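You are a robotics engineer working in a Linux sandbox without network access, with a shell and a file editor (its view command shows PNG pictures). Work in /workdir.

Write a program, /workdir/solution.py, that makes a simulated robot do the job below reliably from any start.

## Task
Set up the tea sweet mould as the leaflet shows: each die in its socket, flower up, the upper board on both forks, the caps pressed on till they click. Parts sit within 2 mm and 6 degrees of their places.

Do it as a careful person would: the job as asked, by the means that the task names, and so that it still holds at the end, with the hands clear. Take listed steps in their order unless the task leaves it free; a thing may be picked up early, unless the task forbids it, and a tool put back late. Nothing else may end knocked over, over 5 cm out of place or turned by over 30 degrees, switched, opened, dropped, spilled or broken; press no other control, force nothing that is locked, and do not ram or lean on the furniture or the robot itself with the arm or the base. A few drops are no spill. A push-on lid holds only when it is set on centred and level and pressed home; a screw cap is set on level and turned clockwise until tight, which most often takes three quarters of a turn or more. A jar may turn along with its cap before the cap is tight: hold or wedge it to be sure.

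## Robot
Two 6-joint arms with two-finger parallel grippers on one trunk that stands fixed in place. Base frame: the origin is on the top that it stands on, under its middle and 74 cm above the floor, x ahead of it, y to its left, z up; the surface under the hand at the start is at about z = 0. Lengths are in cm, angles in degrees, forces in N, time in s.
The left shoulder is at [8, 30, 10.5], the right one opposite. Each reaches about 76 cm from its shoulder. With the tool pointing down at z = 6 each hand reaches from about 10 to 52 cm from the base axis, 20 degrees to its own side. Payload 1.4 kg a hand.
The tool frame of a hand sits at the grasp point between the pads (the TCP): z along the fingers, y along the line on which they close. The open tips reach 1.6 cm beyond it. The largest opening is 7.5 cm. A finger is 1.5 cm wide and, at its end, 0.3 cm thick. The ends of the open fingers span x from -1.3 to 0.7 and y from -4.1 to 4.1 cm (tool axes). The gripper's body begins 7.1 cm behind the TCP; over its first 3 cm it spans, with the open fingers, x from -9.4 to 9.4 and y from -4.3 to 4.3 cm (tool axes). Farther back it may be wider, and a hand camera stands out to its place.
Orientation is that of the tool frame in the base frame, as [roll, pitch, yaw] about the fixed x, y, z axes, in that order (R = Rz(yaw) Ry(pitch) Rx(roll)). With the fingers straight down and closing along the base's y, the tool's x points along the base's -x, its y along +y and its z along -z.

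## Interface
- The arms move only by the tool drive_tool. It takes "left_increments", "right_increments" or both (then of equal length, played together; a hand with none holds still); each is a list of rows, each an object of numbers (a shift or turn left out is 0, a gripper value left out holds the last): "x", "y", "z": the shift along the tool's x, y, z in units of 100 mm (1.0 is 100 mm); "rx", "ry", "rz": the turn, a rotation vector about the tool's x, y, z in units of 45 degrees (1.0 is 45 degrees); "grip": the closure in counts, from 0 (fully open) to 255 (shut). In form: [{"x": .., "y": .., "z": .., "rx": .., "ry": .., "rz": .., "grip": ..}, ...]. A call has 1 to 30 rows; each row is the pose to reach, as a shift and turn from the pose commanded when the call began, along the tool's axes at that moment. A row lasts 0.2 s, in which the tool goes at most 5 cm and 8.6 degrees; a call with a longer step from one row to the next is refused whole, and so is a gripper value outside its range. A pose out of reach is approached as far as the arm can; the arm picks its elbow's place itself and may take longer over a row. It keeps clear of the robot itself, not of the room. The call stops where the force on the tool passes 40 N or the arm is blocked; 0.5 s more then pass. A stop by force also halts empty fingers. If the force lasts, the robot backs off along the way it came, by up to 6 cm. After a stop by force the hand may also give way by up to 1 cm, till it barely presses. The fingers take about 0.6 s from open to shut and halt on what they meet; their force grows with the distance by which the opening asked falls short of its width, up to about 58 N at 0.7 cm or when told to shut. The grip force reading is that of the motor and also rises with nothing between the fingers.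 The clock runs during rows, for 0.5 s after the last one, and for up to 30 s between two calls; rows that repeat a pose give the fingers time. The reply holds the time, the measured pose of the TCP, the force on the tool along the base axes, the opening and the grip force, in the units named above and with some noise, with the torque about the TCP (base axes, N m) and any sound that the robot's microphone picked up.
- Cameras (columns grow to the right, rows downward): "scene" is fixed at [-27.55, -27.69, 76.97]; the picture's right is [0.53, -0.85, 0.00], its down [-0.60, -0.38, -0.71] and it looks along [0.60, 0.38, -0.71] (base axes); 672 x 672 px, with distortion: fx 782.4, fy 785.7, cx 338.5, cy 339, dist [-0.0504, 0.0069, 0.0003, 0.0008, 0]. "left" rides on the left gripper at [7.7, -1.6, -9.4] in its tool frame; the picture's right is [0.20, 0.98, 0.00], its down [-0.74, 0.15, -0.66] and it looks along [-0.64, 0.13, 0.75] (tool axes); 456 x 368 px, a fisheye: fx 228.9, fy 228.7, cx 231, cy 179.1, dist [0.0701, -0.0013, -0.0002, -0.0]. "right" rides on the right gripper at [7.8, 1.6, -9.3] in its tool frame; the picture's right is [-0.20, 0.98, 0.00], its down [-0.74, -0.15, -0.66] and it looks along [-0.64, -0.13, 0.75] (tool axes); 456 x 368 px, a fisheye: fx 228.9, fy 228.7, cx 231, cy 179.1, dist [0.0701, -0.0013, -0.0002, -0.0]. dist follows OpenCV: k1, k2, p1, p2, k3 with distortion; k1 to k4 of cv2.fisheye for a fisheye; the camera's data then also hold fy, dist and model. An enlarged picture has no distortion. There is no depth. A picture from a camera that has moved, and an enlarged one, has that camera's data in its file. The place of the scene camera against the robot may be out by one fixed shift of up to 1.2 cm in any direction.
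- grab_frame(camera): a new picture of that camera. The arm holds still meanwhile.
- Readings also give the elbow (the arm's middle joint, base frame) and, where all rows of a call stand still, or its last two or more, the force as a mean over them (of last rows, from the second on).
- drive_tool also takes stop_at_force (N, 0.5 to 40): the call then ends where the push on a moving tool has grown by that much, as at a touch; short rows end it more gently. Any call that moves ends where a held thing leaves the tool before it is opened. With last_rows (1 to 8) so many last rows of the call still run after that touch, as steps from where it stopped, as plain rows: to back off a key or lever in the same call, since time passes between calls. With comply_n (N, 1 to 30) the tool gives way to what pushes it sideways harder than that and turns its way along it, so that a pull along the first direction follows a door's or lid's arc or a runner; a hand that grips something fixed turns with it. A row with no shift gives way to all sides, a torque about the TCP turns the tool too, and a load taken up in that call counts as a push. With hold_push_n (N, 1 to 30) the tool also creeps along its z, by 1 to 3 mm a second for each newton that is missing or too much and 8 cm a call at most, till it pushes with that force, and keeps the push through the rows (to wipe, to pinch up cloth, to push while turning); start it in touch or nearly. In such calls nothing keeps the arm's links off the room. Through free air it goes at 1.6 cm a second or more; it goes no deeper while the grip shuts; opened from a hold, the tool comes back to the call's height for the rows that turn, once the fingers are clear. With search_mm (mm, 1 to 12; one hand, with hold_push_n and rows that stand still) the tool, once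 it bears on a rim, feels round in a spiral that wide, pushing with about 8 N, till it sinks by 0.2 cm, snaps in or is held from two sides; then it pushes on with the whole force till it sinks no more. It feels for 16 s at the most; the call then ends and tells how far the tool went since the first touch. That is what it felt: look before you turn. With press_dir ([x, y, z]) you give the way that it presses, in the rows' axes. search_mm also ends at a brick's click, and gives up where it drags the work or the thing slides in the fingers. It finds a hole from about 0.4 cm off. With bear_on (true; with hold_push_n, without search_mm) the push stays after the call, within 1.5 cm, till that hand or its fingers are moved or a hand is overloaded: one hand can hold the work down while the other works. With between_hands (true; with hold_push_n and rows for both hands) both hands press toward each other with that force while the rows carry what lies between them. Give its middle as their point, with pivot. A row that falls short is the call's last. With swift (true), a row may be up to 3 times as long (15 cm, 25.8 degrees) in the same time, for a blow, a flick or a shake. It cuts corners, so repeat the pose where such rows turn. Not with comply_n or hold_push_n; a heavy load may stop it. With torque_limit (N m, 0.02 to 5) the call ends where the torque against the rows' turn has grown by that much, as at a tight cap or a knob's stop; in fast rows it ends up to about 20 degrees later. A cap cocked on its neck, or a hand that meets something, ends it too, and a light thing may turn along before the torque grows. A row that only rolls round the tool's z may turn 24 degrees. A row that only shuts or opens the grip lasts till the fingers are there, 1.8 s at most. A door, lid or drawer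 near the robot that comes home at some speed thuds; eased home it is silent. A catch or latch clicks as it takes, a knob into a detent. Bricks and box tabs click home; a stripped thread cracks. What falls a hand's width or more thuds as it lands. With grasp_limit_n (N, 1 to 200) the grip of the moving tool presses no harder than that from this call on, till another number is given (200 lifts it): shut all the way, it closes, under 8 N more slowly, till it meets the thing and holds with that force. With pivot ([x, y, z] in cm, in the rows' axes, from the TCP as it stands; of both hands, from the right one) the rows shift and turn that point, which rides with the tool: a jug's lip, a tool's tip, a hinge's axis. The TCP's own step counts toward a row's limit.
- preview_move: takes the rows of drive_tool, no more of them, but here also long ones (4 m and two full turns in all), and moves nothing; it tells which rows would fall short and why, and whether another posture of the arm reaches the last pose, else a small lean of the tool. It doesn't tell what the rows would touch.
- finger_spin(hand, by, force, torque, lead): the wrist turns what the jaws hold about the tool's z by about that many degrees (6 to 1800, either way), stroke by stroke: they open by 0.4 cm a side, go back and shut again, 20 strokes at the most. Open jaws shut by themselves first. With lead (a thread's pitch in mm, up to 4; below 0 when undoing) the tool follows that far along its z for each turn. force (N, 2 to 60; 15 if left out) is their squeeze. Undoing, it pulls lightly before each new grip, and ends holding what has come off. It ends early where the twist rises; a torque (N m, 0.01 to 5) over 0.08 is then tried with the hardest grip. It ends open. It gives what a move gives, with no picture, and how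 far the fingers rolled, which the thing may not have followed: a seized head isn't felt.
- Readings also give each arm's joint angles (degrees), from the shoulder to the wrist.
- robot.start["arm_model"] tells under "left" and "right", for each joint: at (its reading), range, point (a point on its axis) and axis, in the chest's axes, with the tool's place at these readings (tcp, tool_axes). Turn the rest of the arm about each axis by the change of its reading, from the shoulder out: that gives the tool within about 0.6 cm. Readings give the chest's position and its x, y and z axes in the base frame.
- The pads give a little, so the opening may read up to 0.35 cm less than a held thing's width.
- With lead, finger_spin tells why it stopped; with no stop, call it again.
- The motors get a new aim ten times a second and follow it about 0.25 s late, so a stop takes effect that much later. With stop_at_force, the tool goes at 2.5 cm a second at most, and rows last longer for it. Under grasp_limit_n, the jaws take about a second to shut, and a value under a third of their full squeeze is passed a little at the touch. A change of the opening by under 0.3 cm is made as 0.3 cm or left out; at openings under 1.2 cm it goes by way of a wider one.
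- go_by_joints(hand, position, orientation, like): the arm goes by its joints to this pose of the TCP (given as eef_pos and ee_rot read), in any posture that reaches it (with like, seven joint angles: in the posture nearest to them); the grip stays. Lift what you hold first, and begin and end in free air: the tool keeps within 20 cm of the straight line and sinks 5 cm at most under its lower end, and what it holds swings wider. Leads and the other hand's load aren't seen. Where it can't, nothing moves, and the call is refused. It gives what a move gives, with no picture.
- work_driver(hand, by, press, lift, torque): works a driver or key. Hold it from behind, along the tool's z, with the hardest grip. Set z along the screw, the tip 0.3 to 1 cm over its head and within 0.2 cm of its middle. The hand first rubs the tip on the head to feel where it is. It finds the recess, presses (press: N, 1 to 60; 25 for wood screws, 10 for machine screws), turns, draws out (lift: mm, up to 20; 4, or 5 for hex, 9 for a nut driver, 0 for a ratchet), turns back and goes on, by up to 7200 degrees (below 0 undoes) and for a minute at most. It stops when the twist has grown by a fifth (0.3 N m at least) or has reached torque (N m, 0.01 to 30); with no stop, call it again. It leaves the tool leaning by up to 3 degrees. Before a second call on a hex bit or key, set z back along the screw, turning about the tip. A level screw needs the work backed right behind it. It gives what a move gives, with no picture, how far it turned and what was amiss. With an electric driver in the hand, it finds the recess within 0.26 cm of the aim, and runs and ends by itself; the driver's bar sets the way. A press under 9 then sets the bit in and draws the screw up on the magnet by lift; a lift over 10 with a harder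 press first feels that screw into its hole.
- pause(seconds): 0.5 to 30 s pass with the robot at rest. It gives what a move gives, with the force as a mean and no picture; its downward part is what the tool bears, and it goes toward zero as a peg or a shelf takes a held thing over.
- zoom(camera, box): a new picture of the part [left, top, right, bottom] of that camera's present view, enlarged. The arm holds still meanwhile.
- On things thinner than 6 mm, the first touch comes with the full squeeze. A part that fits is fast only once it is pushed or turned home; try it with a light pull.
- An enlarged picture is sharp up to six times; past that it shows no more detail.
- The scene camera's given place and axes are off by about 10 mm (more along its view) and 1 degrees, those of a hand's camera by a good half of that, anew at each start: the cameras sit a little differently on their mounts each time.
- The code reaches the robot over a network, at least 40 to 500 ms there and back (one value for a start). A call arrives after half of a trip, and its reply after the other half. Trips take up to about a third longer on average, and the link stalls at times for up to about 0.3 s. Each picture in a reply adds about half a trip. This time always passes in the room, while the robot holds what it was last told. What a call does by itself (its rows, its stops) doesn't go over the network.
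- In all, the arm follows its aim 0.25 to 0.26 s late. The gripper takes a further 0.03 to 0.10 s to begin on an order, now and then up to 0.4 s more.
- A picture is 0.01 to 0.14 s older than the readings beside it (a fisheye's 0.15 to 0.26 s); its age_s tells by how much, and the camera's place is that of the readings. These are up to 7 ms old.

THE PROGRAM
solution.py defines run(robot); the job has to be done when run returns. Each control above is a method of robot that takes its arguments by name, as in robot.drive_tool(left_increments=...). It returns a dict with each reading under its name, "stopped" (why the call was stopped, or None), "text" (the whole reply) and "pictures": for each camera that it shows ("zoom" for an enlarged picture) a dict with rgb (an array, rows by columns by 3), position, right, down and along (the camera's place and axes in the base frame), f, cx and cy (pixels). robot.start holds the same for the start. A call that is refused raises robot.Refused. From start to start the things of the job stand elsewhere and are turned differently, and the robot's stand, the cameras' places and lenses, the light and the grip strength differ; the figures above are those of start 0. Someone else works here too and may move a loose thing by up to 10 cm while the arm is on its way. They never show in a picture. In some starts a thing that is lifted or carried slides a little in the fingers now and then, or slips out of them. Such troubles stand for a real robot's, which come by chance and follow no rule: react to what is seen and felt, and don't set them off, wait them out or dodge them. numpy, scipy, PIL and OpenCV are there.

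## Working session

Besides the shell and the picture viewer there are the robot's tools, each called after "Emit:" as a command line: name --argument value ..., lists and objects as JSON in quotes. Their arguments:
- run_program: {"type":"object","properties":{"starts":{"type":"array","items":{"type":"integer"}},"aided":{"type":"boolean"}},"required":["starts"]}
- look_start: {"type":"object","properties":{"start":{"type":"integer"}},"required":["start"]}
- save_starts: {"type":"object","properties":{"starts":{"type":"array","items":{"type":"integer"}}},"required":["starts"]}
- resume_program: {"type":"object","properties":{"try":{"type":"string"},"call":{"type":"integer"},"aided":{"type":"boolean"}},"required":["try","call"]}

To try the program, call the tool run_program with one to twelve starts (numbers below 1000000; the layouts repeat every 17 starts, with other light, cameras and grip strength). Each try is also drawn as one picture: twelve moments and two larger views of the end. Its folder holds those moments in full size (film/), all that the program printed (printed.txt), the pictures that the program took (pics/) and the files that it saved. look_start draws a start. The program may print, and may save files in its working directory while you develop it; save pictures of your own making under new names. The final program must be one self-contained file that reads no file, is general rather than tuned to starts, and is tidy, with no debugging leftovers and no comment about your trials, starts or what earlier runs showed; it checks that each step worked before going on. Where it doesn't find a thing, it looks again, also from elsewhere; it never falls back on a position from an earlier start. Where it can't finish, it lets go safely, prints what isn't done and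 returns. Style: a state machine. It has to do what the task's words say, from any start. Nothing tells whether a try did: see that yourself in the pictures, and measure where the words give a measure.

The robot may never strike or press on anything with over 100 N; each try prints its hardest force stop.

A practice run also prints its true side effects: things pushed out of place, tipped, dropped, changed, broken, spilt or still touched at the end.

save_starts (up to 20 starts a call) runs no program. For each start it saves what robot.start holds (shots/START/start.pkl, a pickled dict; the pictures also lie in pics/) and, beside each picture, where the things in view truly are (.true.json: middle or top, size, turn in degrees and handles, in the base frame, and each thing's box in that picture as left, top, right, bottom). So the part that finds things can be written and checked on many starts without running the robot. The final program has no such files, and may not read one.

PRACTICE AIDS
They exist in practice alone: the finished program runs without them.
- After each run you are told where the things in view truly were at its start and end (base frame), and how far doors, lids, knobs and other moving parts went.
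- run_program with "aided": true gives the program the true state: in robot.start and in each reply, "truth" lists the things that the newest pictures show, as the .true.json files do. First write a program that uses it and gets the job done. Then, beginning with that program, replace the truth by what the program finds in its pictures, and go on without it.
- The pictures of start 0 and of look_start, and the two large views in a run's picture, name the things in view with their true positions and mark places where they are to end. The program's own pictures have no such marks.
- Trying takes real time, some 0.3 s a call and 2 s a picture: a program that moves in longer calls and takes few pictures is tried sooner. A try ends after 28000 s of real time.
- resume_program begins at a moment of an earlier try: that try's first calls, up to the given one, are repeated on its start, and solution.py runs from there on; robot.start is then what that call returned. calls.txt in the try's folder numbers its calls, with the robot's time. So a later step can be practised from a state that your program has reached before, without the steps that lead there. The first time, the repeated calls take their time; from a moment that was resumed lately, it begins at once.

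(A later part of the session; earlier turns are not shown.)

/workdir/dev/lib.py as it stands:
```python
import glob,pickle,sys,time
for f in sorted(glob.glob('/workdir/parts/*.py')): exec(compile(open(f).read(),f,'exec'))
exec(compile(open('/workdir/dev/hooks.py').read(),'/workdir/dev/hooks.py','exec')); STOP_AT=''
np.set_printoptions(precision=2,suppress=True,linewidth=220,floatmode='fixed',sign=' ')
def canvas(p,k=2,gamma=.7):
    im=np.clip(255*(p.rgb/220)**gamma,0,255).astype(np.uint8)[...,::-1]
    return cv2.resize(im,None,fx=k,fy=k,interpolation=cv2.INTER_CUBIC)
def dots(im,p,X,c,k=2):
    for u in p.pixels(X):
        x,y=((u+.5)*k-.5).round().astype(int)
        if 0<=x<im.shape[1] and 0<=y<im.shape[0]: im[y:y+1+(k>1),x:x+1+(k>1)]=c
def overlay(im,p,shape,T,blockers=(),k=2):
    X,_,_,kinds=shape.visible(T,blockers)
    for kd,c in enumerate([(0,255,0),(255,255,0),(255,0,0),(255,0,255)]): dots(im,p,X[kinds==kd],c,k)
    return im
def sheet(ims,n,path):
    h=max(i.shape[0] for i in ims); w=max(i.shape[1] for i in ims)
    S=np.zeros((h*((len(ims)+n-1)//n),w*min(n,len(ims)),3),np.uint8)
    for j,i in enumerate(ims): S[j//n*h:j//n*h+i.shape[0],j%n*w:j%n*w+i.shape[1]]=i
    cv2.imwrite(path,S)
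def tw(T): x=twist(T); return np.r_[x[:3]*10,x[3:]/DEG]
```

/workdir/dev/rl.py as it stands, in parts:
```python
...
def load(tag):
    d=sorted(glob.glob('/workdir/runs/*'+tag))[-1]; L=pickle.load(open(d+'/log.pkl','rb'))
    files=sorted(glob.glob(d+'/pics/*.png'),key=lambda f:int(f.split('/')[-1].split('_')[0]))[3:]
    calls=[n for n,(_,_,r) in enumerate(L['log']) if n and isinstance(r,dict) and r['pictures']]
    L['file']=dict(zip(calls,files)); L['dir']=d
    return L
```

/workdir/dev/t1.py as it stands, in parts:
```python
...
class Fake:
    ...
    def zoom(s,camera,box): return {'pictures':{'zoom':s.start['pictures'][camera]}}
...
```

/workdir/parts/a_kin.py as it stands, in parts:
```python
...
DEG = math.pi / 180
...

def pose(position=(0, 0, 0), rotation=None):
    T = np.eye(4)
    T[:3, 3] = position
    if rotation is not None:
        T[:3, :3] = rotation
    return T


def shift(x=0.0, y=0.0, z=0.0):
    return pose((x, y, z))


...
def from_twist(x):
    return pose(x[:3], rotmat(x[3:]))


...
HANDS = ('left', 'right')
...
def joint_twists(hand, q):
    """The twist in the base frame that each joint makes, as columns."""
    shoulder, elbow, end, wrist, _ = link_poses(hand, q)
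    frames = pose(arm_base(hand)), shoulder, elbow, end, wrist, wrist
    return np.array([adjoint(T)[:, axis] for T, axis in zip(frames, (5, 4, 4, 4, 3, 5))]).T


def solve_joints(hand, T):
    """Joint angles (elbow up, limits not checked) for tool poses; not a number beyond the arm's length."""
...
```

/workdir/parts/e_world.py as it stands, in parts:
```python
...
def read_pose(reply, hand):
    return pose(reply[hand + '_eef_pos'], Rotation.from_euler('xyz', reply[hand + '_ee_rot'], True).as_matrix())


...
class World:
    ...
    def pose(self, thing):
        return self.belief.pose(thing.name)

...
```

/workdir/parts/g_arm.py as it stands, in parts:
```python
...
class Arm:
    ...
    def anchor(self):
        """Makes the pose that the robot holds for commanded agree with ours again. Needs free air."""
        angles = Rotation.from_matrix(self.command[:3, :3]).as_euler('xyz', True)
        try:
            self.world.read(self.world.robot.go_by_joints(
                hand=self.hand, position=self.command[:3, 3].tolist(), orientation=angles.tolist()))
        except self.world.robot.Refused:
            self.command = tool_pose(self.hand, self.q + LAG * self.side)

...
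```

```bash
cd /workdir && cat parts/e_world.py dev/hooks.py dev/fv.py dev/ed.py dev/rl.py
```

```text
# ---------------------------------------------------------------- seeing

GOOD_FIT = 0.55
LEAST_AREA = {'white': 150, 'wood': 25, 'yellow': 2.0, 'red': 1.2}  # of a patch that may be a thing


def read_pose(reply, hand):
    return pose(reply[hand + '_eef_pos'], Rotation.from_euler('xyz', reply[hand + '_ee_rot'], True).as_matrix())


def level_doubt(T, shifts, degrees):
    """The doubt of a thing at T that may have slid and turned on a level surface."""
    return spread((shifts, shifts, 0.02), (0.1, 0.1, degrees), pose(rotation=T[:3, :3].T))


class Thing:
    def __init__(self, name, kind):
        self.name, self.kind, self.shape = name, kind, SHAPES[kind]
        self.known = False
        self.seat = None  # the place on the mould where it has been seen to sit


class View:
    """A camera's whole picture."""

    def __init__(self, camera, data):
        self.camera, self.frame, self.picture = camera, camera + ' camera', Picture(data)
        self.enlarged = []


class World:
    """What the robot knows of itself and the things, and the looking that keeps it up to date."""

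    def __init__(self, robot):
        self.robot = robot
        self.belief = Belief()
        self.leaflet, self.lower = Thing('leaflet', 'leaflet'), Thing('lower board', 'lower')
        self.things = [self.leaflet, self.lower, Thing('upper board', 'upper')]
        self.things += [Thing(f'{kind} die', kind) for kind in DIES]
        self.things += [Thing(f'{kind} {number}', kind) for kind in ('fork', 'cap') for number in (1, 2)]
        self.gap = {}
        self.puzzles = []  # spots where something showed that couldn't be told
        cameras = {name: Picture(data).pose for name, data in robot.start['pictures'].items()}
        self.belief.set('scene camera', cameras['scene'], spread((0.9, 0.9, 1.3), 0.9))
        for hand in HANDS:
            tool = read_pose(robot.start, hand)
            self.belief.add_arm(hand, solve_joints(hand, tool))
            self.belief.set(hand + ' camera', inv(tool) @ cameras[hand], spread(0.55, 0.4), hand)
        self.read(robot.start)

    def read(self, reply):
        for hand in HANDS:
            self.belief.move(hand, solve_joints(hand, read_pose(reply, hand)))
            self.gap[hand] = reply[hand + '_finger_gap']

    def pose(self, thing):
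        return self.belief.pose(thing.name)

    def holder(self, thing):
        parent = self.belief.parent.get(thing.name)
        return parent if thing.known and parent in HANDS else None

    def loose(self):
        return [thing for thing in self.things if thing.known and not thing.seat and not self.holder(thing)]

    def robot_bodies(self, hands=HANDS):
        bodies = [(MAST, np.eye(4))] + [(ARM_FOOT, pose(arm_base(hand))) for hand in HANDS]
        for hand in hands:
            links = self.belief.links(hand, self.belief.readings[hand])
            bodies += [*zip(LINKS, links), (gripper_body(round(self.gap[hand], 1)), links[-1])]
        return bodies

    def blockers(self, frame=None, skip=None, hands=HANDS):
        """The solids of the robot and of the things, in a frame."""
        back = inv(self.belief.pose(frame))
        margin = 1.0 if frame == 'scene camera' else 0.1
        solids = [solid for body, T in self.robot_bodies(hands) for solid in place_solids(body.solids, back @ T, margin)]
        return solids + self._solids(frame, [thing for thing in self.things if thing is not skip], -0.03)

    def _solids(self, frame, things, margin):
        return [solid for thing in things if thing.known
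                for solid in place_solids(thing.shape.solids, self.belief.pose(thing.name, frame), margin)]

    def grab(self, camera):
        return View(camera, self.robot.grab_frame(camera=camera)['pictures'][camera])

    def enlarge(self, view, points):
        """A list with an enlarged picture of these points of the camera's frame; empty if they are out of view."""
        pixels, size = view.picture.pixels(points), view.picture.size
        pixels = pixels[view.picture.shows(pixels, -10)]
        if not len(pixels):
            return []
        half = np.clip(0.6 * np.ptp(pixels, axis=0).max() + 6, size[0] / 12, size[1] / 2)
        middle = np.clip((pixels.min(0) + pixels.max(0)) / 2, half, size - half)
        reply = self.robot.zoom(camera=view.camera, box=[int(v) for v in np.r_[middle - half, middle + half]])
        return [Picture(reply['pictures']['zoom'], view.picture.table_colour)]

    def see_fingers(self, hand):
        """Finds where the hand's camera sits, from the fingers in its picture."""
        view, shape = self.grab(hand), fingers_shape(self.gap[hand])
        guess = self.belief.pose(hand, view.frame)
        pictures = [view.picture] + self.enlarge(view, apply(guess, shape.edges[:, 0]))
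        fit = Fit(shape, pictures, guess, self.belief.doubt(hand, view.frame)).search(0.25).refine()
        note('fingers', hand, fit=fit)  # dev
        if fit.quality > GOOD_FIT:
            self.belief.measure(hand, view.frame, fit.miss, fit.error + spread(0.02, 1.0))
        return fit.quality > GOOD_FIT

    def track(self, thing, view, closely=False):
        """Corrects the belief by what the view shows of a known thing.

        Gives True if it is seen, False if it should show but doesn't, and None if the view can't tell.
        """
        name, shape, belief = thing.name, thing.shape, self.belief
        guess, doubt = belief.pose(name, view.frame), belief.doubt(name, view.frame)
        blockers = self.blockers(view.frame, thing)
        alike = [other for other in self.things if other is not thing and other.shape.colour == shape.colour]
        backdrop = self._solids(view.frame, alike, 0.05)
        points = shape.visible(guess, blockers)[0]
        if view.picture.shows(view.picture.pixels(points)).sum() * shape.spacing < 1.8 * shape.radius:
            return None
        pictures = (self.enlarge(view, points) if closely else view.enlarged) + [view.picture]

        fit = Fit(shape, pictures, guess, doubt + spread(0.05, 6 / shape.radius), blockers, backdrop)
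        if np.trace(doubt[:3, :3]) + np.trace(doubt[3:, 3:]) * shape.radius ** 2 / 3 > 0.35 ** 2:
            fit.search(0.4)
        fit.refine()
        if fit.quality < GOOD_FIT + 0.1 or belief.surprise(name, view.frame, fit.miss, fit.error) > 4.5:
            if belief.parent[name]:
                moved = spread(0.4, 25 / shape.radius + 2, pose(shape.middle))
            else:
                moved = level_doubt(self.pose(thing), 0.8, 40 / shape.radius)
            wider = Fit(shape, pictures, guess, fit.doubt + moved, blockers, backdrop).search(0.4).refine()
            note('  first', name, view.camera, fit=fit)  # dev
            fit = wider if wider.quality > fit.quality - 0.02 else fit
            if fit.quality > GOOD_FIT and belief.surprise(name, view.frame, fit.miss, fit.error) > 4.5:
                note('  MOVED', name, belief.surprise(name, view.frame, fit.miss, fit.error))  # dev
                belief.loosen(name, moved)
        note('track', name, view.camera, belief.surprise(name, view.frame, fit.miss, fit.error), fit=fit)  # dev
        if fit.quality < GOOD_FIT:
            return False if fit.sharpness * shape.radius > 18 and fit.expected > 3 * shape.radius else None
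        belief.measure(name, view.frame, fit.miss, fit.error + (spread(0.5, 3) if thing is self.leaflet else 0))
        return True

    def scan(self, view):
        """Checks the loose things that the view shows, and looks in it for the missing ones."""
        for thing in sorted(self.loose(), key=lambda thing: thing is not self.lower):
            if self.track(thing, view) is False and thing is not self.leaflet:
                thing.known = self.track(thing, view, closely=True) is not False
        for colour in LEAST_AREA:
            tried = np.zeros(view.picture.size[::-1], bool)
            for _ in range(12):
                if all(thing.known for thing in self.things if thing.shape.colour == colour):
                    break
                pixels = self._strange_patch(view, colour, tried)
                if pixels is None:
                    break
                if not self._identify(view, colour, pixels):
                    tried[pixels[:, 1], pixels[:, 0]] = True

    def _strange_patch(self, view, colour, tried):
        """The pixels of the largest patch of a colour that no known thing accounts for."""
        picture, camera = view.picture, self.belief.pose(view.frame)
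        mask = cv2.morphologyEx((picture.maps[colour] > 0.5).astype(np.uint8), cv2.MORPH_CLOSE, np.ones((3, 3)))
        pixels = np.argwhere(mask & ~tried)[:, ::-1]
        rays = picture.rays(pixels)
        distance = camera[2, 3] / np.maximum(-rays @ camera[2, :3], 0.2)
        points = rays * distance[:, None]
        x, y, _ = apply(camera, points).T
        keep = picture.shows(pixels) & (x > -8) & (np.hypot(x - 6, abs(y) - 30) < (110 if colour == 'white' else 78))
        same = [thing for thing in self.things if thing.shape.colour in (colour, 'white')]
        bodies = self.robot_bodies() if colour == 'white' else []
        if colour == 'yellow' and self.lower.known:
            bodies.append((BRASS_AND_LABEL, self.pose(self.lower)))
        solids = self._solids(view.frame, same, 0.5)
        solids += [solid for body, T in bodies for solid in place_solids(body.solids, inv(camera) @ T, 0.5)]
        keep[keep] = ~hidden(points[keep], np.zeros(3), solids)
        area = np.zeros(mask.shape)
        area[pixels[keep, 1], pixels[keep, 0]] = (distance[keep] / picture.focal[0]) ** 2
        mask = cv2.morphologyEx((area > 0).astype(np.uint8), cv2.MORPH_OPEN, np.ones((5, 5)))
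        labels = cv2.connectedComponents(mask)[1]
        areas = np.bincount(labels.ravel(), (area * mask).ravel())
        return np.argwhere(labels == areas.argmax())[:, ::-1] if areas.max() > LEAST_AREA[colour] else None

    def _identify(self, view, colour, pixels):
        """Tries each kind of thing of the colour on a patch, and takes in the one that fits."""
        camera = self.belief.pose(view.frame)
        random = np.random.default_rng(0)
        small = colour in ('yellow', 'red')
        seeds = random.choice(pixels, 200 if small else 900)
        rays = view.picture.rays(seeds + random.normal(size=seeds.shape) * 0.25 * pixels.std(0)) @ camera[:3, :3].T
        rays /= np.maximum(-rays[:, 2:], 0.1)
        spots = camera[:3, 3] + rays * (camera[2, 3] - 2)
        pictures = [view.picture]
        if colour != 'white':
            pictures = self.enlarge(view, apply(inv(camera), spots + 1.5 * unit(random.normal(size=spots.shape))))
            pictures += [] if small and pictures else [view.picture]
        blockers = self.blockers(view.frame)
        backdrop = self._solids(view.frame, [thing for thing in self.things if thing.shape.colour == colour], 0.05)
        missing = {thing.kind for thing in self.things if not thing.known}
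        kinds = [kind for kind, shape in SHAPES.items() if shape.colour == colour]
        levels = self._levels(camera[:3, 3], np.median(rays, 0))
        upright = [(kind, np.eye(4)) for kind in kinds]
        otherwise = [(kind, shift(z=level) @ rest) for kind in kinds if kind in missing
                     for level in levels for rest in SHAPES[kind].rests[0 if level else 1:]]
        results = []
        for ways in (upright, otherwise):
            for kind, rest in ways:
                shape = SHAPES[kind]
                for T in rough_poses(shape, rest, pictures[-1], camera, rays):
                    self.belief.set('candidate', T, level_doubt(T, 0.2 + shape.radius / 15, 30 / shape.radius + 1))
                    guess = self.belief.pose('candidate', view.frame)
                    height_doubt = T[2, :3] @ self.belief.doubt('candidate', view.frame)[:3, :3] @ T[2, :3]
                    sight = np.r_[inv(guess)[:3, 3] / camera[2, 3], 0, 0, 0]
                    doubt = self.belief.doubt('candidate') + spread(0.1, 1.0) + height_doubt * np.outer(sight, sight)
                    fit = Fit(shape, pictures, guess, doubt, blockers, backdrop)
                    results.append((fit.search(2 * shape.spacing, 500).refine(), kind, T))
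            fit, kind, T = max(results, key=lambda result: result[0].quality)
            if fit.quality > 0.8:
                break
        rival = max((other.quality for other, name, _ in results if name != kind), default=0)
        note('identify', kind, view.camera, 'rival', rival, T[:3, 3], yaw_of(T) / DEG, tilt_of(T) / DEG, fit=fit)  # dev
        if fit.quality < max(GOOD_FIT + 0.1 * small, rival + 0.05) or fit.expected < 2.2 * fit.shape.radius \
                or kind not in missing:
            self.puzzles.append(np.median(spots, 0))
            return False
        thing = next(thing for thing in self.things if thing.kind == kind and not thing.known)
        found = camera @ fit.pose
        T = pose(np.r_[found[:2, 3], T[2, 3]]) @ turn('z', yaw_of(found @ inv(T))) @ pose(rotation=T[:3, :3])
        self.belief.set(thing.name, T, level_doubt(T, 5, 20) + (spread(0.5, 3) if thing is self.leaflet else 0))
        miss = twist(inv(self.belief.pose(thing.name, view.frame)) @ fit.pose) + fit.miss - fit.offset
        self.belief.measure(thing.name, view.frame, miss, fit.error)
        thing.known = True
        return True

    def _levels(self, eye, ray):
        """The heights of the surfaces that a thing seen along a ray may lie on. The ray falls by 1."""
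        levels = [0.0]
        for board in self.things:
            if board.known and board.shape.colour == 'wood' and not self.holder(board):
                T = self.pose(board)
                top = T[2, 3] + board.shape.height
                spot = apply(inv(T), eye + ray * (eye[2] - top - 1.3))
                if (abs(spot[:2]) < board.shape.outline.max(0) + 1.5).all():
                    levels += [top, SOCKET_FLOOR] if board is self.lower else [top]
        return levels




# ---- development hooks
import pickle, time, traceback, os
DEV = dict(n=0, t=0.0, log=[], lines=[], fits=[], job=None, t0=time.time())
def tw(T): x = twist(T); return np.r_[x[:3] * 10, x[3:] / DEG]
def _fmt(a):
    if isinstance(a, np.ndarray): return '[' + ' '.join('%.1f' % v for v in a.ravel()) + ']'
    if isinstance(a, (float, np.floating)): return '%.2f' % a
    return str(a)
def note(*a, fit=None):
    s = '%d %.0fs ' % (DEV['n'], DEV['t']) + ' '.join(map(_fmt, a))
    if fit is not None:
        s += ' F%d q%.2f p%.2f e%.0f s%.0f ' % (len(DEV['fits']), fit.quality, fit.paint, fit.expected, fit.sharpness) + _fmt(tw(from_twist(fit.offset)))
        X, _, _, k = fit._edges()
        DEV['fits'].append([(p.call, p.pixels(X).astype(np.float32), k.astype(np.int8)) for p in fit.pictures])
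    if a[0] == 'STATE':
        w = DEV['job'].world
        DEV.setdefault('states', []).append((DEV['n'], a[1], {t.name: w.pose(t) for t in w.things if t.known}))
        if a[1] == STOP_AT: raise SystemExit
    DEV['lines'].append(s)
_init = Picture.__init__
def _pinit(self, data, *a): _init(self, data, *a); self.call = data.get('call')
Picture.__init__ = _pinit
class _Rec:
    def __init__(s, r): s.r = r; s.start = r.start; s.Refused = r.Refused; s.keep('start', {}, r.start)
    def keep(s, name, k, r):
        for c, p in r.get('pictures', {}).items(): p['call'] = '%03d_%s' % (DEV['n'], c)
        DEV['t'] = r.get('time', DEV['t'])
        DEV['log'].append((name, k, {**r, 'pictures': {c: {a: b for a, b in p.items() if a != 'rgb'} for c, p in r.get('pictures', {}).items()}}))
    def __getattr__(s, name):
        def f(**k):
            try: r = getattr(s.r, name)(**k)
            except s.Refused as e:
                DEV['n'] += 1; DEV['log'].append((name, k, str(e))); raise
            DEV['n'] += 1; s.keep(name, k, r)
            odd = {a: b for a, b in r.items() if not a.startswith(('left_', 'right_', 'chest', 'taken')) and 'joints allow' not in a and 'times; it' not in a and a not in ('text', 'time', 'pictures', 'truth') and b is not None}
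            if odd: note('REPLY', odd)
            return r
        return f
def run(robot):
    try:
        DEV['job'] = Job(_Rec(robot)); DEV['job'].run()
    except SystemExit: pass
    except Exception:
        note('CRASH', traceback.format_exc()); raise
    finally:
        note('END', 'cpu', time.process_time(), 'wall', time.time() - DEV['t0'])
        open('notes.txt', 'w').write('\n'.join(DEV['lines']) + '\n')
        pickle.dump({k: DEV.get(k) for k in ('log', 'fits', 'states')}, open('log.pkl', 'wb'))
"""fv.py RUN F1 F2 ... : overlay logged fits (F12 = first picture, F12r = last picture) or plain pictures (by call number); -> /tmp/a.png"""
import sys,glob,pickle,cv2,numpy as np
import os; os.system('rm -f /tmp/a.png'); from rl import load; L=load(sys.argv[1]); ims=[]; S=456
for a in sys.argv[2:]:
    if a[0]=='s': S=int(a[1:]); continue
    if a[0]=='F': call,u,k=L['fits'][int(a[1:].rstrip('r'))][-1 if a[-1]=='r' else 0]; f=L['file'][int(call.split('_')[0])]
    else: f=L['file'][int(a)]; u=k=[]
    im=cv2.imread(f); z=S/im.shape[1]; im=cv2.resize((255*(im/255)**.65).astype(np.uint8),None,fx=z,fy=z,interpolation=cv2.INTER_CUBIC)
    for p,kk in zip(u,k):
        x,y=((p+.5)*z-.5).round().astype(int)
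        if 0<=x<im.shape[1] and 0<=y<im.shape[0]: im[y:y+2,x:x+1+(S>500)]=[(0,255,0),(255,255,0),(255,0,0),(255,0,255)][kk]
    cv2.putText(im,a,(4,16),0,.55,(255,0,0),2); ims.append(cv2.copyMakeBorder(im,0,S-im.shape[0],0,0,0))
n=max(1,1400//S); ims+=[ims[0]*0]*(-len(ims)%n if len(ims)>n else 0)
cv2.imwrite('/tmp/a.png',np.vstack([np.hstack(ims[i:i+n]) for i in range(0,len(ims),n)]))
def sub(p,a,b):
    import glob
    p=glob.glob('/workdir/parts/'+p+'*')[0]; s=open(p).read(); assert s.count(a)>=1,('missing',a); open(p,'w').write(s.replace(a,b))
def between(p,a,b,new):
    import glob
    p=glob.glob('/workdir/parts/'+p+'*')[0]; s=open(p).read(); i=s.index(a); j=s.index(b,i+1) if b else len(s); open(p,'w').write(s[:i]+new+s[j:])
import glob,pickle,cv2
def load(tag):
    d=sorted(glob.glob('/workdir/runs/*'+tag))[-1]; L=pickle.load(open(d+'/log.pkl','rb'))
    files=sorted(glob.glob(d+'/pics/*.png'),key=lambda f:int(f.split('/')[-1].split('_')[0]))[3:]
    calls=[n for n,(_,_,r) in enumerate(L['log']) if n and isinstance(r,dict) and r['pictures']]
    L['file']=dict(zip(calls,files)); L['dir']=d
    return L
```

```bash
cd /workdir && ls runs; git log --oneline 2>/dev/null | head -3; ls runs/012_start3 | head; ./n 3 | sed -n '/cap 1/,$p' | grep -v track | grep -E '^(38|39|40)[0-9] ' | cut -c1-170 | head -50; sed -n 398,403p runs/012_start3/calls.txt | cut -c1-200
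```

```text
002_start3
003_start13
004_start0
004_start12
004_start3
004_start5
004_start9
005_start0
005_start11
006_start6
008_start0
009_start11
009_start16
009_start21
009_start3
010_start3
011_start3
012_start3
calls.txt
film
film.png
log.pkl
notes.txt
pics
printed.txt
solution.py
381 629s STATE take
381 629s grasp error [-0.7 0.4 0.7 -0.1 0.3 -0.1]
382 632s gap 2.45 2.60
385 634s   first cap 2 right F204 q0.57 p0.00 e6 s107 [0.4 0.2 -0.1 -0.5 0.8 0.1]
385 634s in hand [-0.5 -0.3 -2.1 -0.3 -0.4 -0.0]
385 634s STATE carry
385 634s travel right 3 [19.6 22.9 76.6 73.1 1.2 0.4]
386 641s STATE insert
388 641s   first cap 2 right F207 q0.64 p0.00 e6 s40 [0.3 0.1 -0.4 -0.1 -0.3 0.4]
389 644s   nudge 0.16 [1.3 0.6 -2.2 -0.2 -0.5 0.0]
390 646s   nudge 0.09 [-0.9 -0.0 -0.3 -0.1 0.2 -0.1]
391 648s   nudge 0.10 [0.2 0.6 2.4 0.4 0.1 0.0]
392 649s   nudge 0.10 [0.8 -0.2 -1.5 -0.0 -0.1 -0.1]
394 649s   first cap 2 right F210 q0.45 p0.00 e6 s40 [0.2 0.1 -0.5 -0.1 0.0 0.3]
394 649s align 0.10 [0.8 -0.4 -1.6 -0.0 -0.1 -0.1]
395 652s   nudge 0.07 [-0.3 0.4 1.6 -0.2 0.0 0.1]
397 652s   first cap 2 right F213 q0.58 p0.00 e6 s40 [0.3 0.0 -0.7 -1.9 -0.0 0.2]
397 652s align 0.07 [-0.0 0.5 1.3 -0.3 -0.2 0.0]
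400 656s   first cap 2 right F216 q0.43 p0.00 e6 s40 [-0.2 -0.3 0.4 4.1 -0.4 -0.1]
400 656s INSERTED cap by the diamond die 0 [-0.2 -0.2 1.0 0.3 0.2 0.2]
400 656s STATE release
404 662s RELEASED cap by the diamond die [-0.4 -0.3 1.2 1.6 0.4 0.5]
404 662s STATE choose
404 662s PLAN cap 1 left 3.20 cap by the round die [3.2] 20.00
404 662s STATE approach
404 662s travel right 2 [-60.0 -22.0 98.0 80.0 0.0 0.0]
406 669s travel left 6 [-61.3 50.5 45.3 67.8 -1.8 -3.1]
398 655.8 s drive_tool
399 656.2 s grab_frame
400 656.9 s zoom
401 658.9 s drive_tool
402 661.5 s drive_tool
403 661.9 s grab_frame
```

View /workdir/start0/pics/000_scene.png

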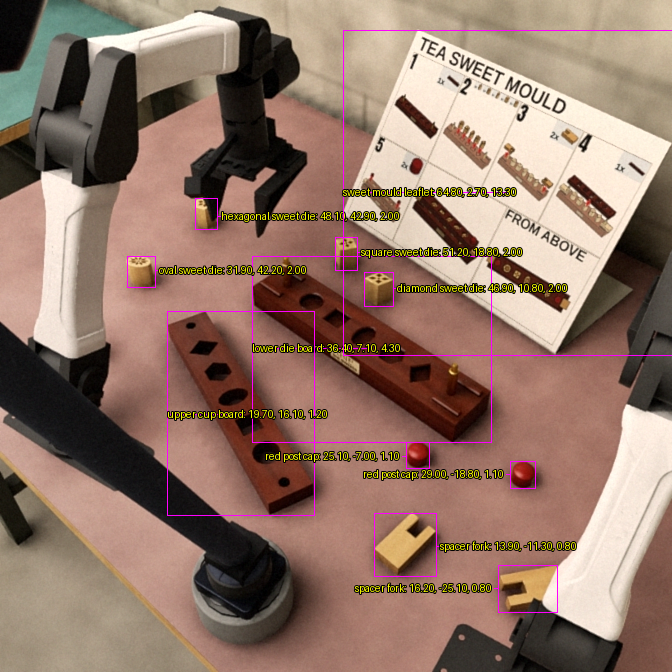

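```bash
cd /workdir && cp solution.py /tmp/dev_solution.py && cat > solution.py <<'EOF'
import numpy as np
from scipy.spatial.transform import Rotation as R
def show(tag, r):
    h = H
    print(tag, r['time'], r[h+'_eef_pos'], r[h+'_ee_rot'], 'F', r[h+'_contact_force'], 'gap', r[h+'_finger_gap'], r[h+'_grasp_force'], r[h+'_joint angles'],
          {a: b for a, b in r.items() if not a.startswith(('left_', 'right_', 'chest', 'taken')) and a not in ('text', 'time', 'pictures', 'truth') and b is not None})
def run(robot):
    global H
    s = robot.start
    H = 'right' if s['right_eef_pos'][2] < s['left_eef_pos'][2] else 'left'
    show('start', s)
    Rm = R.from_euler('xyz', s[H+'_ee_rot'], True).as_matrix()
    d = Rm.T @ [0, 0, -1]
    for i in range(14):
        row = dict(zip('xyz', map(float, d * 0.02)))
        r = robot.drive_tool(**{H+'_increments': [row, row, row]})
        show(i, r)
        if i in (0, 6): robot.zoom(camera=H, box=[150, 150, 310, 310])
        if 'click' in r['text'] or r['stopped']:
            print(r['text']); break
    robot.zoom(camera=H, box=[150, 150, 310, 310])
EOF
```

```text
(no output)
```

Emit:
resume_program --try "012_start3" --call 400

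```text
start 3: the program ran to its end; ended at 681 s after 17 calls; force stops 0; side effects: dm cap is still touched; picture: runs/013_start3/film.png
truly, at the start (base frame, cm): lower die board middle [39.3, -3.4, 4.3], turned -87.0 degrees; round sweet die middle [30.8, 9.6, 2.0], turned 167.0 degrees; square sweet die middle [49.4, 15.3, 2.0], turned 165.0 degrees; oval sweet die middle [51.0, -2.5, 2.0], turned 13.0 degrees; hexagonal sweet die middle [57.7, 17.7, 2.0], turned -178.0 degrees; diamond sweet die middle [21.4, 17.1, 2.0], turned 162.0 degrees; upper cup board middle [15.4, -4.8, 1.2], turned -82.0 degrees; spacer fork middle [47.1, -29.7, 0.8], turned -77.0 degrees; spacer fork middle [34.1, -33.5, 0.8], turned 35.0 degrees; red post cap middle [27.9, -1.8, 1.1], turned -73.0 degrees; red post cap middle [29.6, -15.1, 1.1], turned 54.0 degrees; sweet mould leaflet middle [65.5, -9.0, 13.3], turned -91.0 degrees
truly, at the end (base frame, cm): lower die board middle [39.3, -3.4, 4.3], turned -87.0 degrees; round sweet die middle [38.8, 6.1, 4.6], turned 161.0 degrees; square sweet die middle [39.1, 1.4, 4.6], turned -177.0 degrees; oval sweet die middle [39.4, -3.4, 4.6], turned 93.0 degrees; hexagonal sweet die middle [39.6, -8.2, 4.6], turned 153.0 degrees; diamond sweet die middle [39.9, -13.1, 4.6], turned 93.0 degrees; upper cup board middle [39.4, -3.5, 6.4], turned -87.0 degrees; spacer fork middle [38.5, 12.4, 4.4], turned 93.0 degrees; spacer fork middle [40.2, -19.3, 4.4], turned -87.0 degrees; red post cap middle [40.2, -17.7, 8.7], turned -129.0 degrees; red post cap middle [29.6, -15.1, 1.1], turned 54.0 degrees; sweet mould leaflet middle [65.5, -9.0, 13.3], turned -91.0 degrees
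7, 4.3] gap 2.45 57.5 [19.8, 21.8, 0.0, 84.5, 65.2, 90.8, 0.1] {"right joints allow a turn about the tool's z of": [120.0, -120.0]}
2 662.5 [40.16, -18.02, 9.46] [-179.2, 8.7, -160.4] F [-3.0, -0.3, 5.0] gap 2.45 56.7 [19.7, 21.5, 0.0, 84.9, 64.8, 90.8, 0.1] {"right joints allow a turn about the tool's z of": [120.0, -120.0]}
3 664.1 [40.13, -17.97, 9.45] [-179.2, 9.0, -160.3] F [1.8, 0.2, 5.9] gap 2.45 56.6 [19.8, 21.3, 0.0, 85.2, 64.5, 90.8, 0.1] {"right joints allow a turn about the tool's z of": [120.0, -120.0]}
4 665.6 [40.13, -17.96, 9.43] [-179.2, 9.0, -160.3] F [1.8, -0.3, 8.6] gap 2.45 56.1 [19.8, 21.3, 0.0, 85.3, 64.4, 90.8, 0.1] {"right joints allow a turn about the tool's z of": [120.0, -120.0]}
5 667.1 [40.14, -17.98, 9.41] [-179.2, 9.0, -160.3] F [1.9, 1.6, 9.3] gap 2.45 56.4 [19.8, 21.3, 0.0, 85.3, 64.4, 90.9, 0.1] {"right joints allow a turn about the tool's z of": [120.0, -120.0]}
6 668.6 [40.12, -17.98, 9.31] [-179.1, 9.0, -160.2] F [1.7, -0.2, 9.7] gap 2.45 56.6 [19.8, 21.3, 0.0, 85.6, 64.1, 90.9, 0.1] {"right joints allow a turn about the tool's z of": [120.0, -120.0], 'heard': 'snap'}
7 670.7 [40.13, -17.96, 9.31] [-179.1, 9.0, -160.2] F [2.3, -0.2, 10.7] gap 2.44 56.0 [19.8, 21.3, 0.0, 85.6, 64.1, 90.9, 0.1] {"right joints allow a turn about the tool's z of": [120.0, -120.0]}
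8 672.2 [40.13, -17.98, 9.29] [-179.1, 9.5, -160.2] F [1.0, 0.8, 11.7] gap 2.44 56.4 [19.8, 20.7, 0.0, 86.3, 63.4, 90.9, 0.1] {"right joints allow a turn about the tool's z of": [120.0, -120.0]}
9 673.7 [40.12, -17.97, 9.28] [-179.1, 9.9, -160.2] F [1.5, 0.2, 10.5] gap 2.44 56.8 [19.8, 20.4, 0.0, 86.8, 62.9, 90.9, 0.1] {"right joints allow a turn about the tool's z of": [120.0, -120.0]}
10 675.3 [40.12, -17.98, 9.27] [-179.1, 9.9, -160.2] F [-0.1, 0.0, 13.0] gap 2.44 56.6 [19.8, 20.4, 0.0, 86.8, 62.9, 90.9, 0.1] {"right joints allow a turn about the tool's z of": [120.0, -120.0]}
11 676.8 [40.11, -17.96, 9.26] [-179.1, 10.2, -160.2] F [0.0, -0.7, 12.8] gap 2.44 56.3 [19.8, 20.1, 0.0, 87.3, 62.4, 90.9, 0.1] {"right joints allow a turn about the tool's z of": [120.0, -120.0]}
12 678.4 [40.11, -17.96, 9.26] [-179.1, 10.2, -160.2] F [-0.4, -0.6, 13.1] gap 2.44 55.9 [19.8, 20.1, 0.0, 87.3, 62.4, 90.9, 0.1] {"right joints allow a turn about the tool's z of": [120.0, -120.0]}
13 679.9 [40.1, -17.96, 9.25] [-179.1, 10.6, -160.2] F [-1.2, 0.1, 13.0] gap 2.44 56.3 [19.8, 19.7, 0.0, 87.9, 61.8, 90.9, 0.1] {"right joints allow a turn about the tool's z of": [120.0, -120.0]}
```

```bash
cd /workdir && head -4 runs/013_start3/printed.txt | cut -c1-200; cat > dev/k1.py <<'EOF'
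import sys,re,numpy as np
from lib import *
from rl import load
L=load('012_start3')
cmd={h:read_pose(L['log'][0][2],h) for h in HANDS}
D=[]
for n,(name,k,r) in enumerate(L['log']):
    if not isinstance(r,dict): continue
    if name=='go_by_joints': cmd[k['hand']]=pose(k['position'],Rotation.from_euler('xyz',k['orientation'],True).as_matrix())
    if name=='drive_tool':
        for h in HANDS:
            if h+'_increments' in k:
                row=k[h+'_increments'][-1]; x=np.array([row[a] for a in ('x','y','z','rx','ry','rz')])*np.repeat((10,45*DEG),3)
                cmd[h]=cmd[h]@from_twist(x)
                T=read_pose(r,h); q=solve_joints(h,T); J=joint_twists(h,q)
                F=np.array(r[h+'_contact_force']); M=np.array(r[h+'_moment'])*100+np.cross(T[:3,3],F)
                D.append((solve_joints(h,cmd[h])-q,-J.T@np.r_[F,M]/100))
D=np.array(D)
for j in range(6):
    A=np.c_[D[:,0,j],np.ones(len(D))]; c=np.linalg.lstsq(A,D[:,1,j],rcond=None)[0]
    print(j,c,'res',(A@c-D[:,1,j]).std(),'tau sd',D[:,1,j].std(),'dq sd',D[:,0,j].std()/DEG)
EOF
cd dev && python k1.py
```

```text
start 656.9 [40.12, -17.95, 9.49] [-179.2, 8.0, -160.2] F [2.1, 0.1, 3.0] gap 2.45 56.6 [19.8, 22.2, 0.0, 83.9, 65.9, 90.8, 0.1] {'2.09 times; it has an f, cx and cy of its own': '', 'arm_model': {'le
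0 658.7 [40.13, -17.94, 9.48] [-179.2, 8.0, -160.2] F [2.4, 1.5, 5.8] gap 2.45 57.1 [19.9, 22.2, 0.0, 83.9, 65.8, 90.8, 0.1] {"right joints allow a turn about the tool's z of": [120.0, -120.0]}
1 660.8 [40.14, -17.95, 9.47] [-179.2, 8.5, -160.3] F [1.0, -0.7, 4.3] gap 2.45 57.5 [19.8, 21.8, 0.0, 84.5, 65.2, 90.8, 0.1] {"right joints allow a turn about the tool's z of": [120.0, -120.0]}
2 662.5 [40.16, -18.02, 9.46] [-179.2, 8.7, -160.4] F [-3.0, -0.3, 5.0] gap 2.45 56.7 [19.7, 21.5, 0.0, 84.9, 64.8, 90.8, 0.1] {"right joints allow a turn about the tool's z of": [120.0, -120.0]}
0 [16.71 -0.01] res 0.22002921863887923 tau sd 0.22530185271076852 dq sd 0.16613949454315863
1 [36.54 -0.00] res 0.5060882293674827 tau sd 0.5743669722386381 dq sd 0.4259413682335054
2 [54.95 -0.09] res 0.5399954186024618 tau sd 0.6824856599283043 dq sd 0.43520230750621003
3 [-9.91 -0.06] res 0.4232901285766922 tau sd 0.42901921579594743 dq sd 0.4038190153037862
4 [ 4.33 -0.00] res 0.09635876258243585 tau sd 0.09883478758280449 dq sd 0.2910218097879804
5 [ 2.39  0.01] res 0.06268222895439868 tau sd 0.06337564380626375 dq sd 0.22445718378366042
```

```bash
cd /workdir/dev && cat >> k1.py <<'EOF'
EOF
cat > k2.py <<'EOF'
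import sys,re,numpy as np,ast
from lib import *
from rl import load
L=load('012_start3')
cmd={h:read_pose(L['log'][0][2],h) for h in HANDS}
for n,(name,k,r) in enumerate(L['log'][:401]):
    if not isinstance(r,dict): continue
    if name=='go_by_joints': cmd[k['hand']]=pose(k['position'],Rotation.from_euler('xyz',k['orientation'],True).as_matrix())
    if name=='drive_tool':
        for h in HANDS:
            if h+'_increments' in k:
                row=k[h+'_increments'][-1]; x=np.array([row[a] for a in ('x','y','z','rx','ry','rz')])*np.repeat((10,45*DEG),3)
                cmd[h]=cmd[h]@from_twist(x)
h='right'
for i,l in enumerate(open('../runs/013_start3/printed.txt')):
    v=[ast.literal_eval(x) for x in re.findall(r'\[[^\]]*\]',l)[:3]]
    T=pose(v[0],Rotation.from_euler('xyz',v[1],True).as_matrix()); C=shift(z=-0.2*i)@cmd[h]
    q=solve_joints(h,T); J=joint_twists(h,q); F=np.array(v[2])
    print(i,(solve_joints(h,C)-q)/DEG,-J.T@np.r_[F,np.cross(T[:3,3],F)]/100,F)
EOF
python k2.py
```

```text
0 [ 0.08 -0.00  0.77 -0.82 -0.17  0.13] [ 0.22  1.05  1.24  0.46 -0.11  0.03] [ 2.10  0.10  3.00]
1 [ 0.07 -0.01  1.21 -1.25 -0.18  0.12] [-0.22  2.01  2.11  0.62  0.09 -0.02] [ 2.40  1.50  5.80]
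2 [ 0.10  0.50  0.96 -1.00 -0.19  0.05] [ 0.36  1.48  1.23  0.14 -0.18  0.05] [ 1.00 -0.70  4.30]
3 [ 0.21  0.74  1.06 -1.15 -0.19  0.06] [-0.26  1.68  0.48 -0.75  0.11 -0.03] [-3.00 -0.30  5.00]
4 [ 0.12  1.09  1.01 -1.15 -0.18  0.07] [ 0.15  2.04  1.90  0.40 -0.08  0.02] [ 1.80  0.20  5.90]
5 [ 0.11  1.12  1.38 -1.55 -0.19  0.06] [ 0.32  2.96  2.53  0.34 -0.17  0.04] [ 1.80 -0.30  8.60]
6 [ 0.14  1.16  1.74 -1.95 -0.18  0.09] [-0.32  3.21  2.89  0.52  0.12 -0.03] [ 1.90  1.60  9.30]
7 [ 0.08  1.24  1.86 -2.14 -0.27  0.13] [ 0.27  3.33  2.78  0.32 -0.15  0.04] [ 1.70 -0.20  9.70]
8 [ 0.06  1.25  2.29 -2.60 -0.28  0.11] [ 0.35  3.68  3.17  0.45 -0.19  0.05] [ 2.30 -0.20 10.70]
9 [ 0.09  1.80  1.95 -2.31 -0.27  0.14] [-0.15  4.01  3.22  0.25  0.04 -0.01] [  1.00   0.80  11.70]
10 [ 0.07  2.26  1.77 -2.18 -0.28  0.12] [ 0.11  3.61  3.01  0.34 -0.08  0.02] [  1.50   0.20  10.50]
11 [ 0.08  2.33  2.11 -2.59 -0.28  0.13] [-0.01  4.44  3.22 -0.05 -0.03  0.01] [-0.10  0.00 13.00]
12 [ 0.05  2.68  2.06 -2.59 -0.28  0.10] [ 0.24  4.37  3.15 -0.07 -0.14  0.04] [ 0.00 -0.70 12.80]
13 [ 0.05  2.75  2.42 -3.02 -0.28  0.10] [ 0.16  4.47  3.14 -0.15 -0.11  0.03] [-0.40 -0.60 13.10]
14 [ 0.04  3.23  2.21 -2.89 -0.28  0.09] [-0.18  4.43  3.00 -0.25  0.05 -0.01] [-1.20  0.10 13.00]
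```

```bash
cd /workdir && cp /tmp/dev_solution.py solution.py && ./n 3 | grep -E 'cap [12]' | grep track | tail -22 | cut -c1-100; cd dev && python fv.py 012_start3 s690 F201 F205 F211 F217
```

```text
cat: /workdir/runs/013_start3/notes.txt: No such file or directory
```

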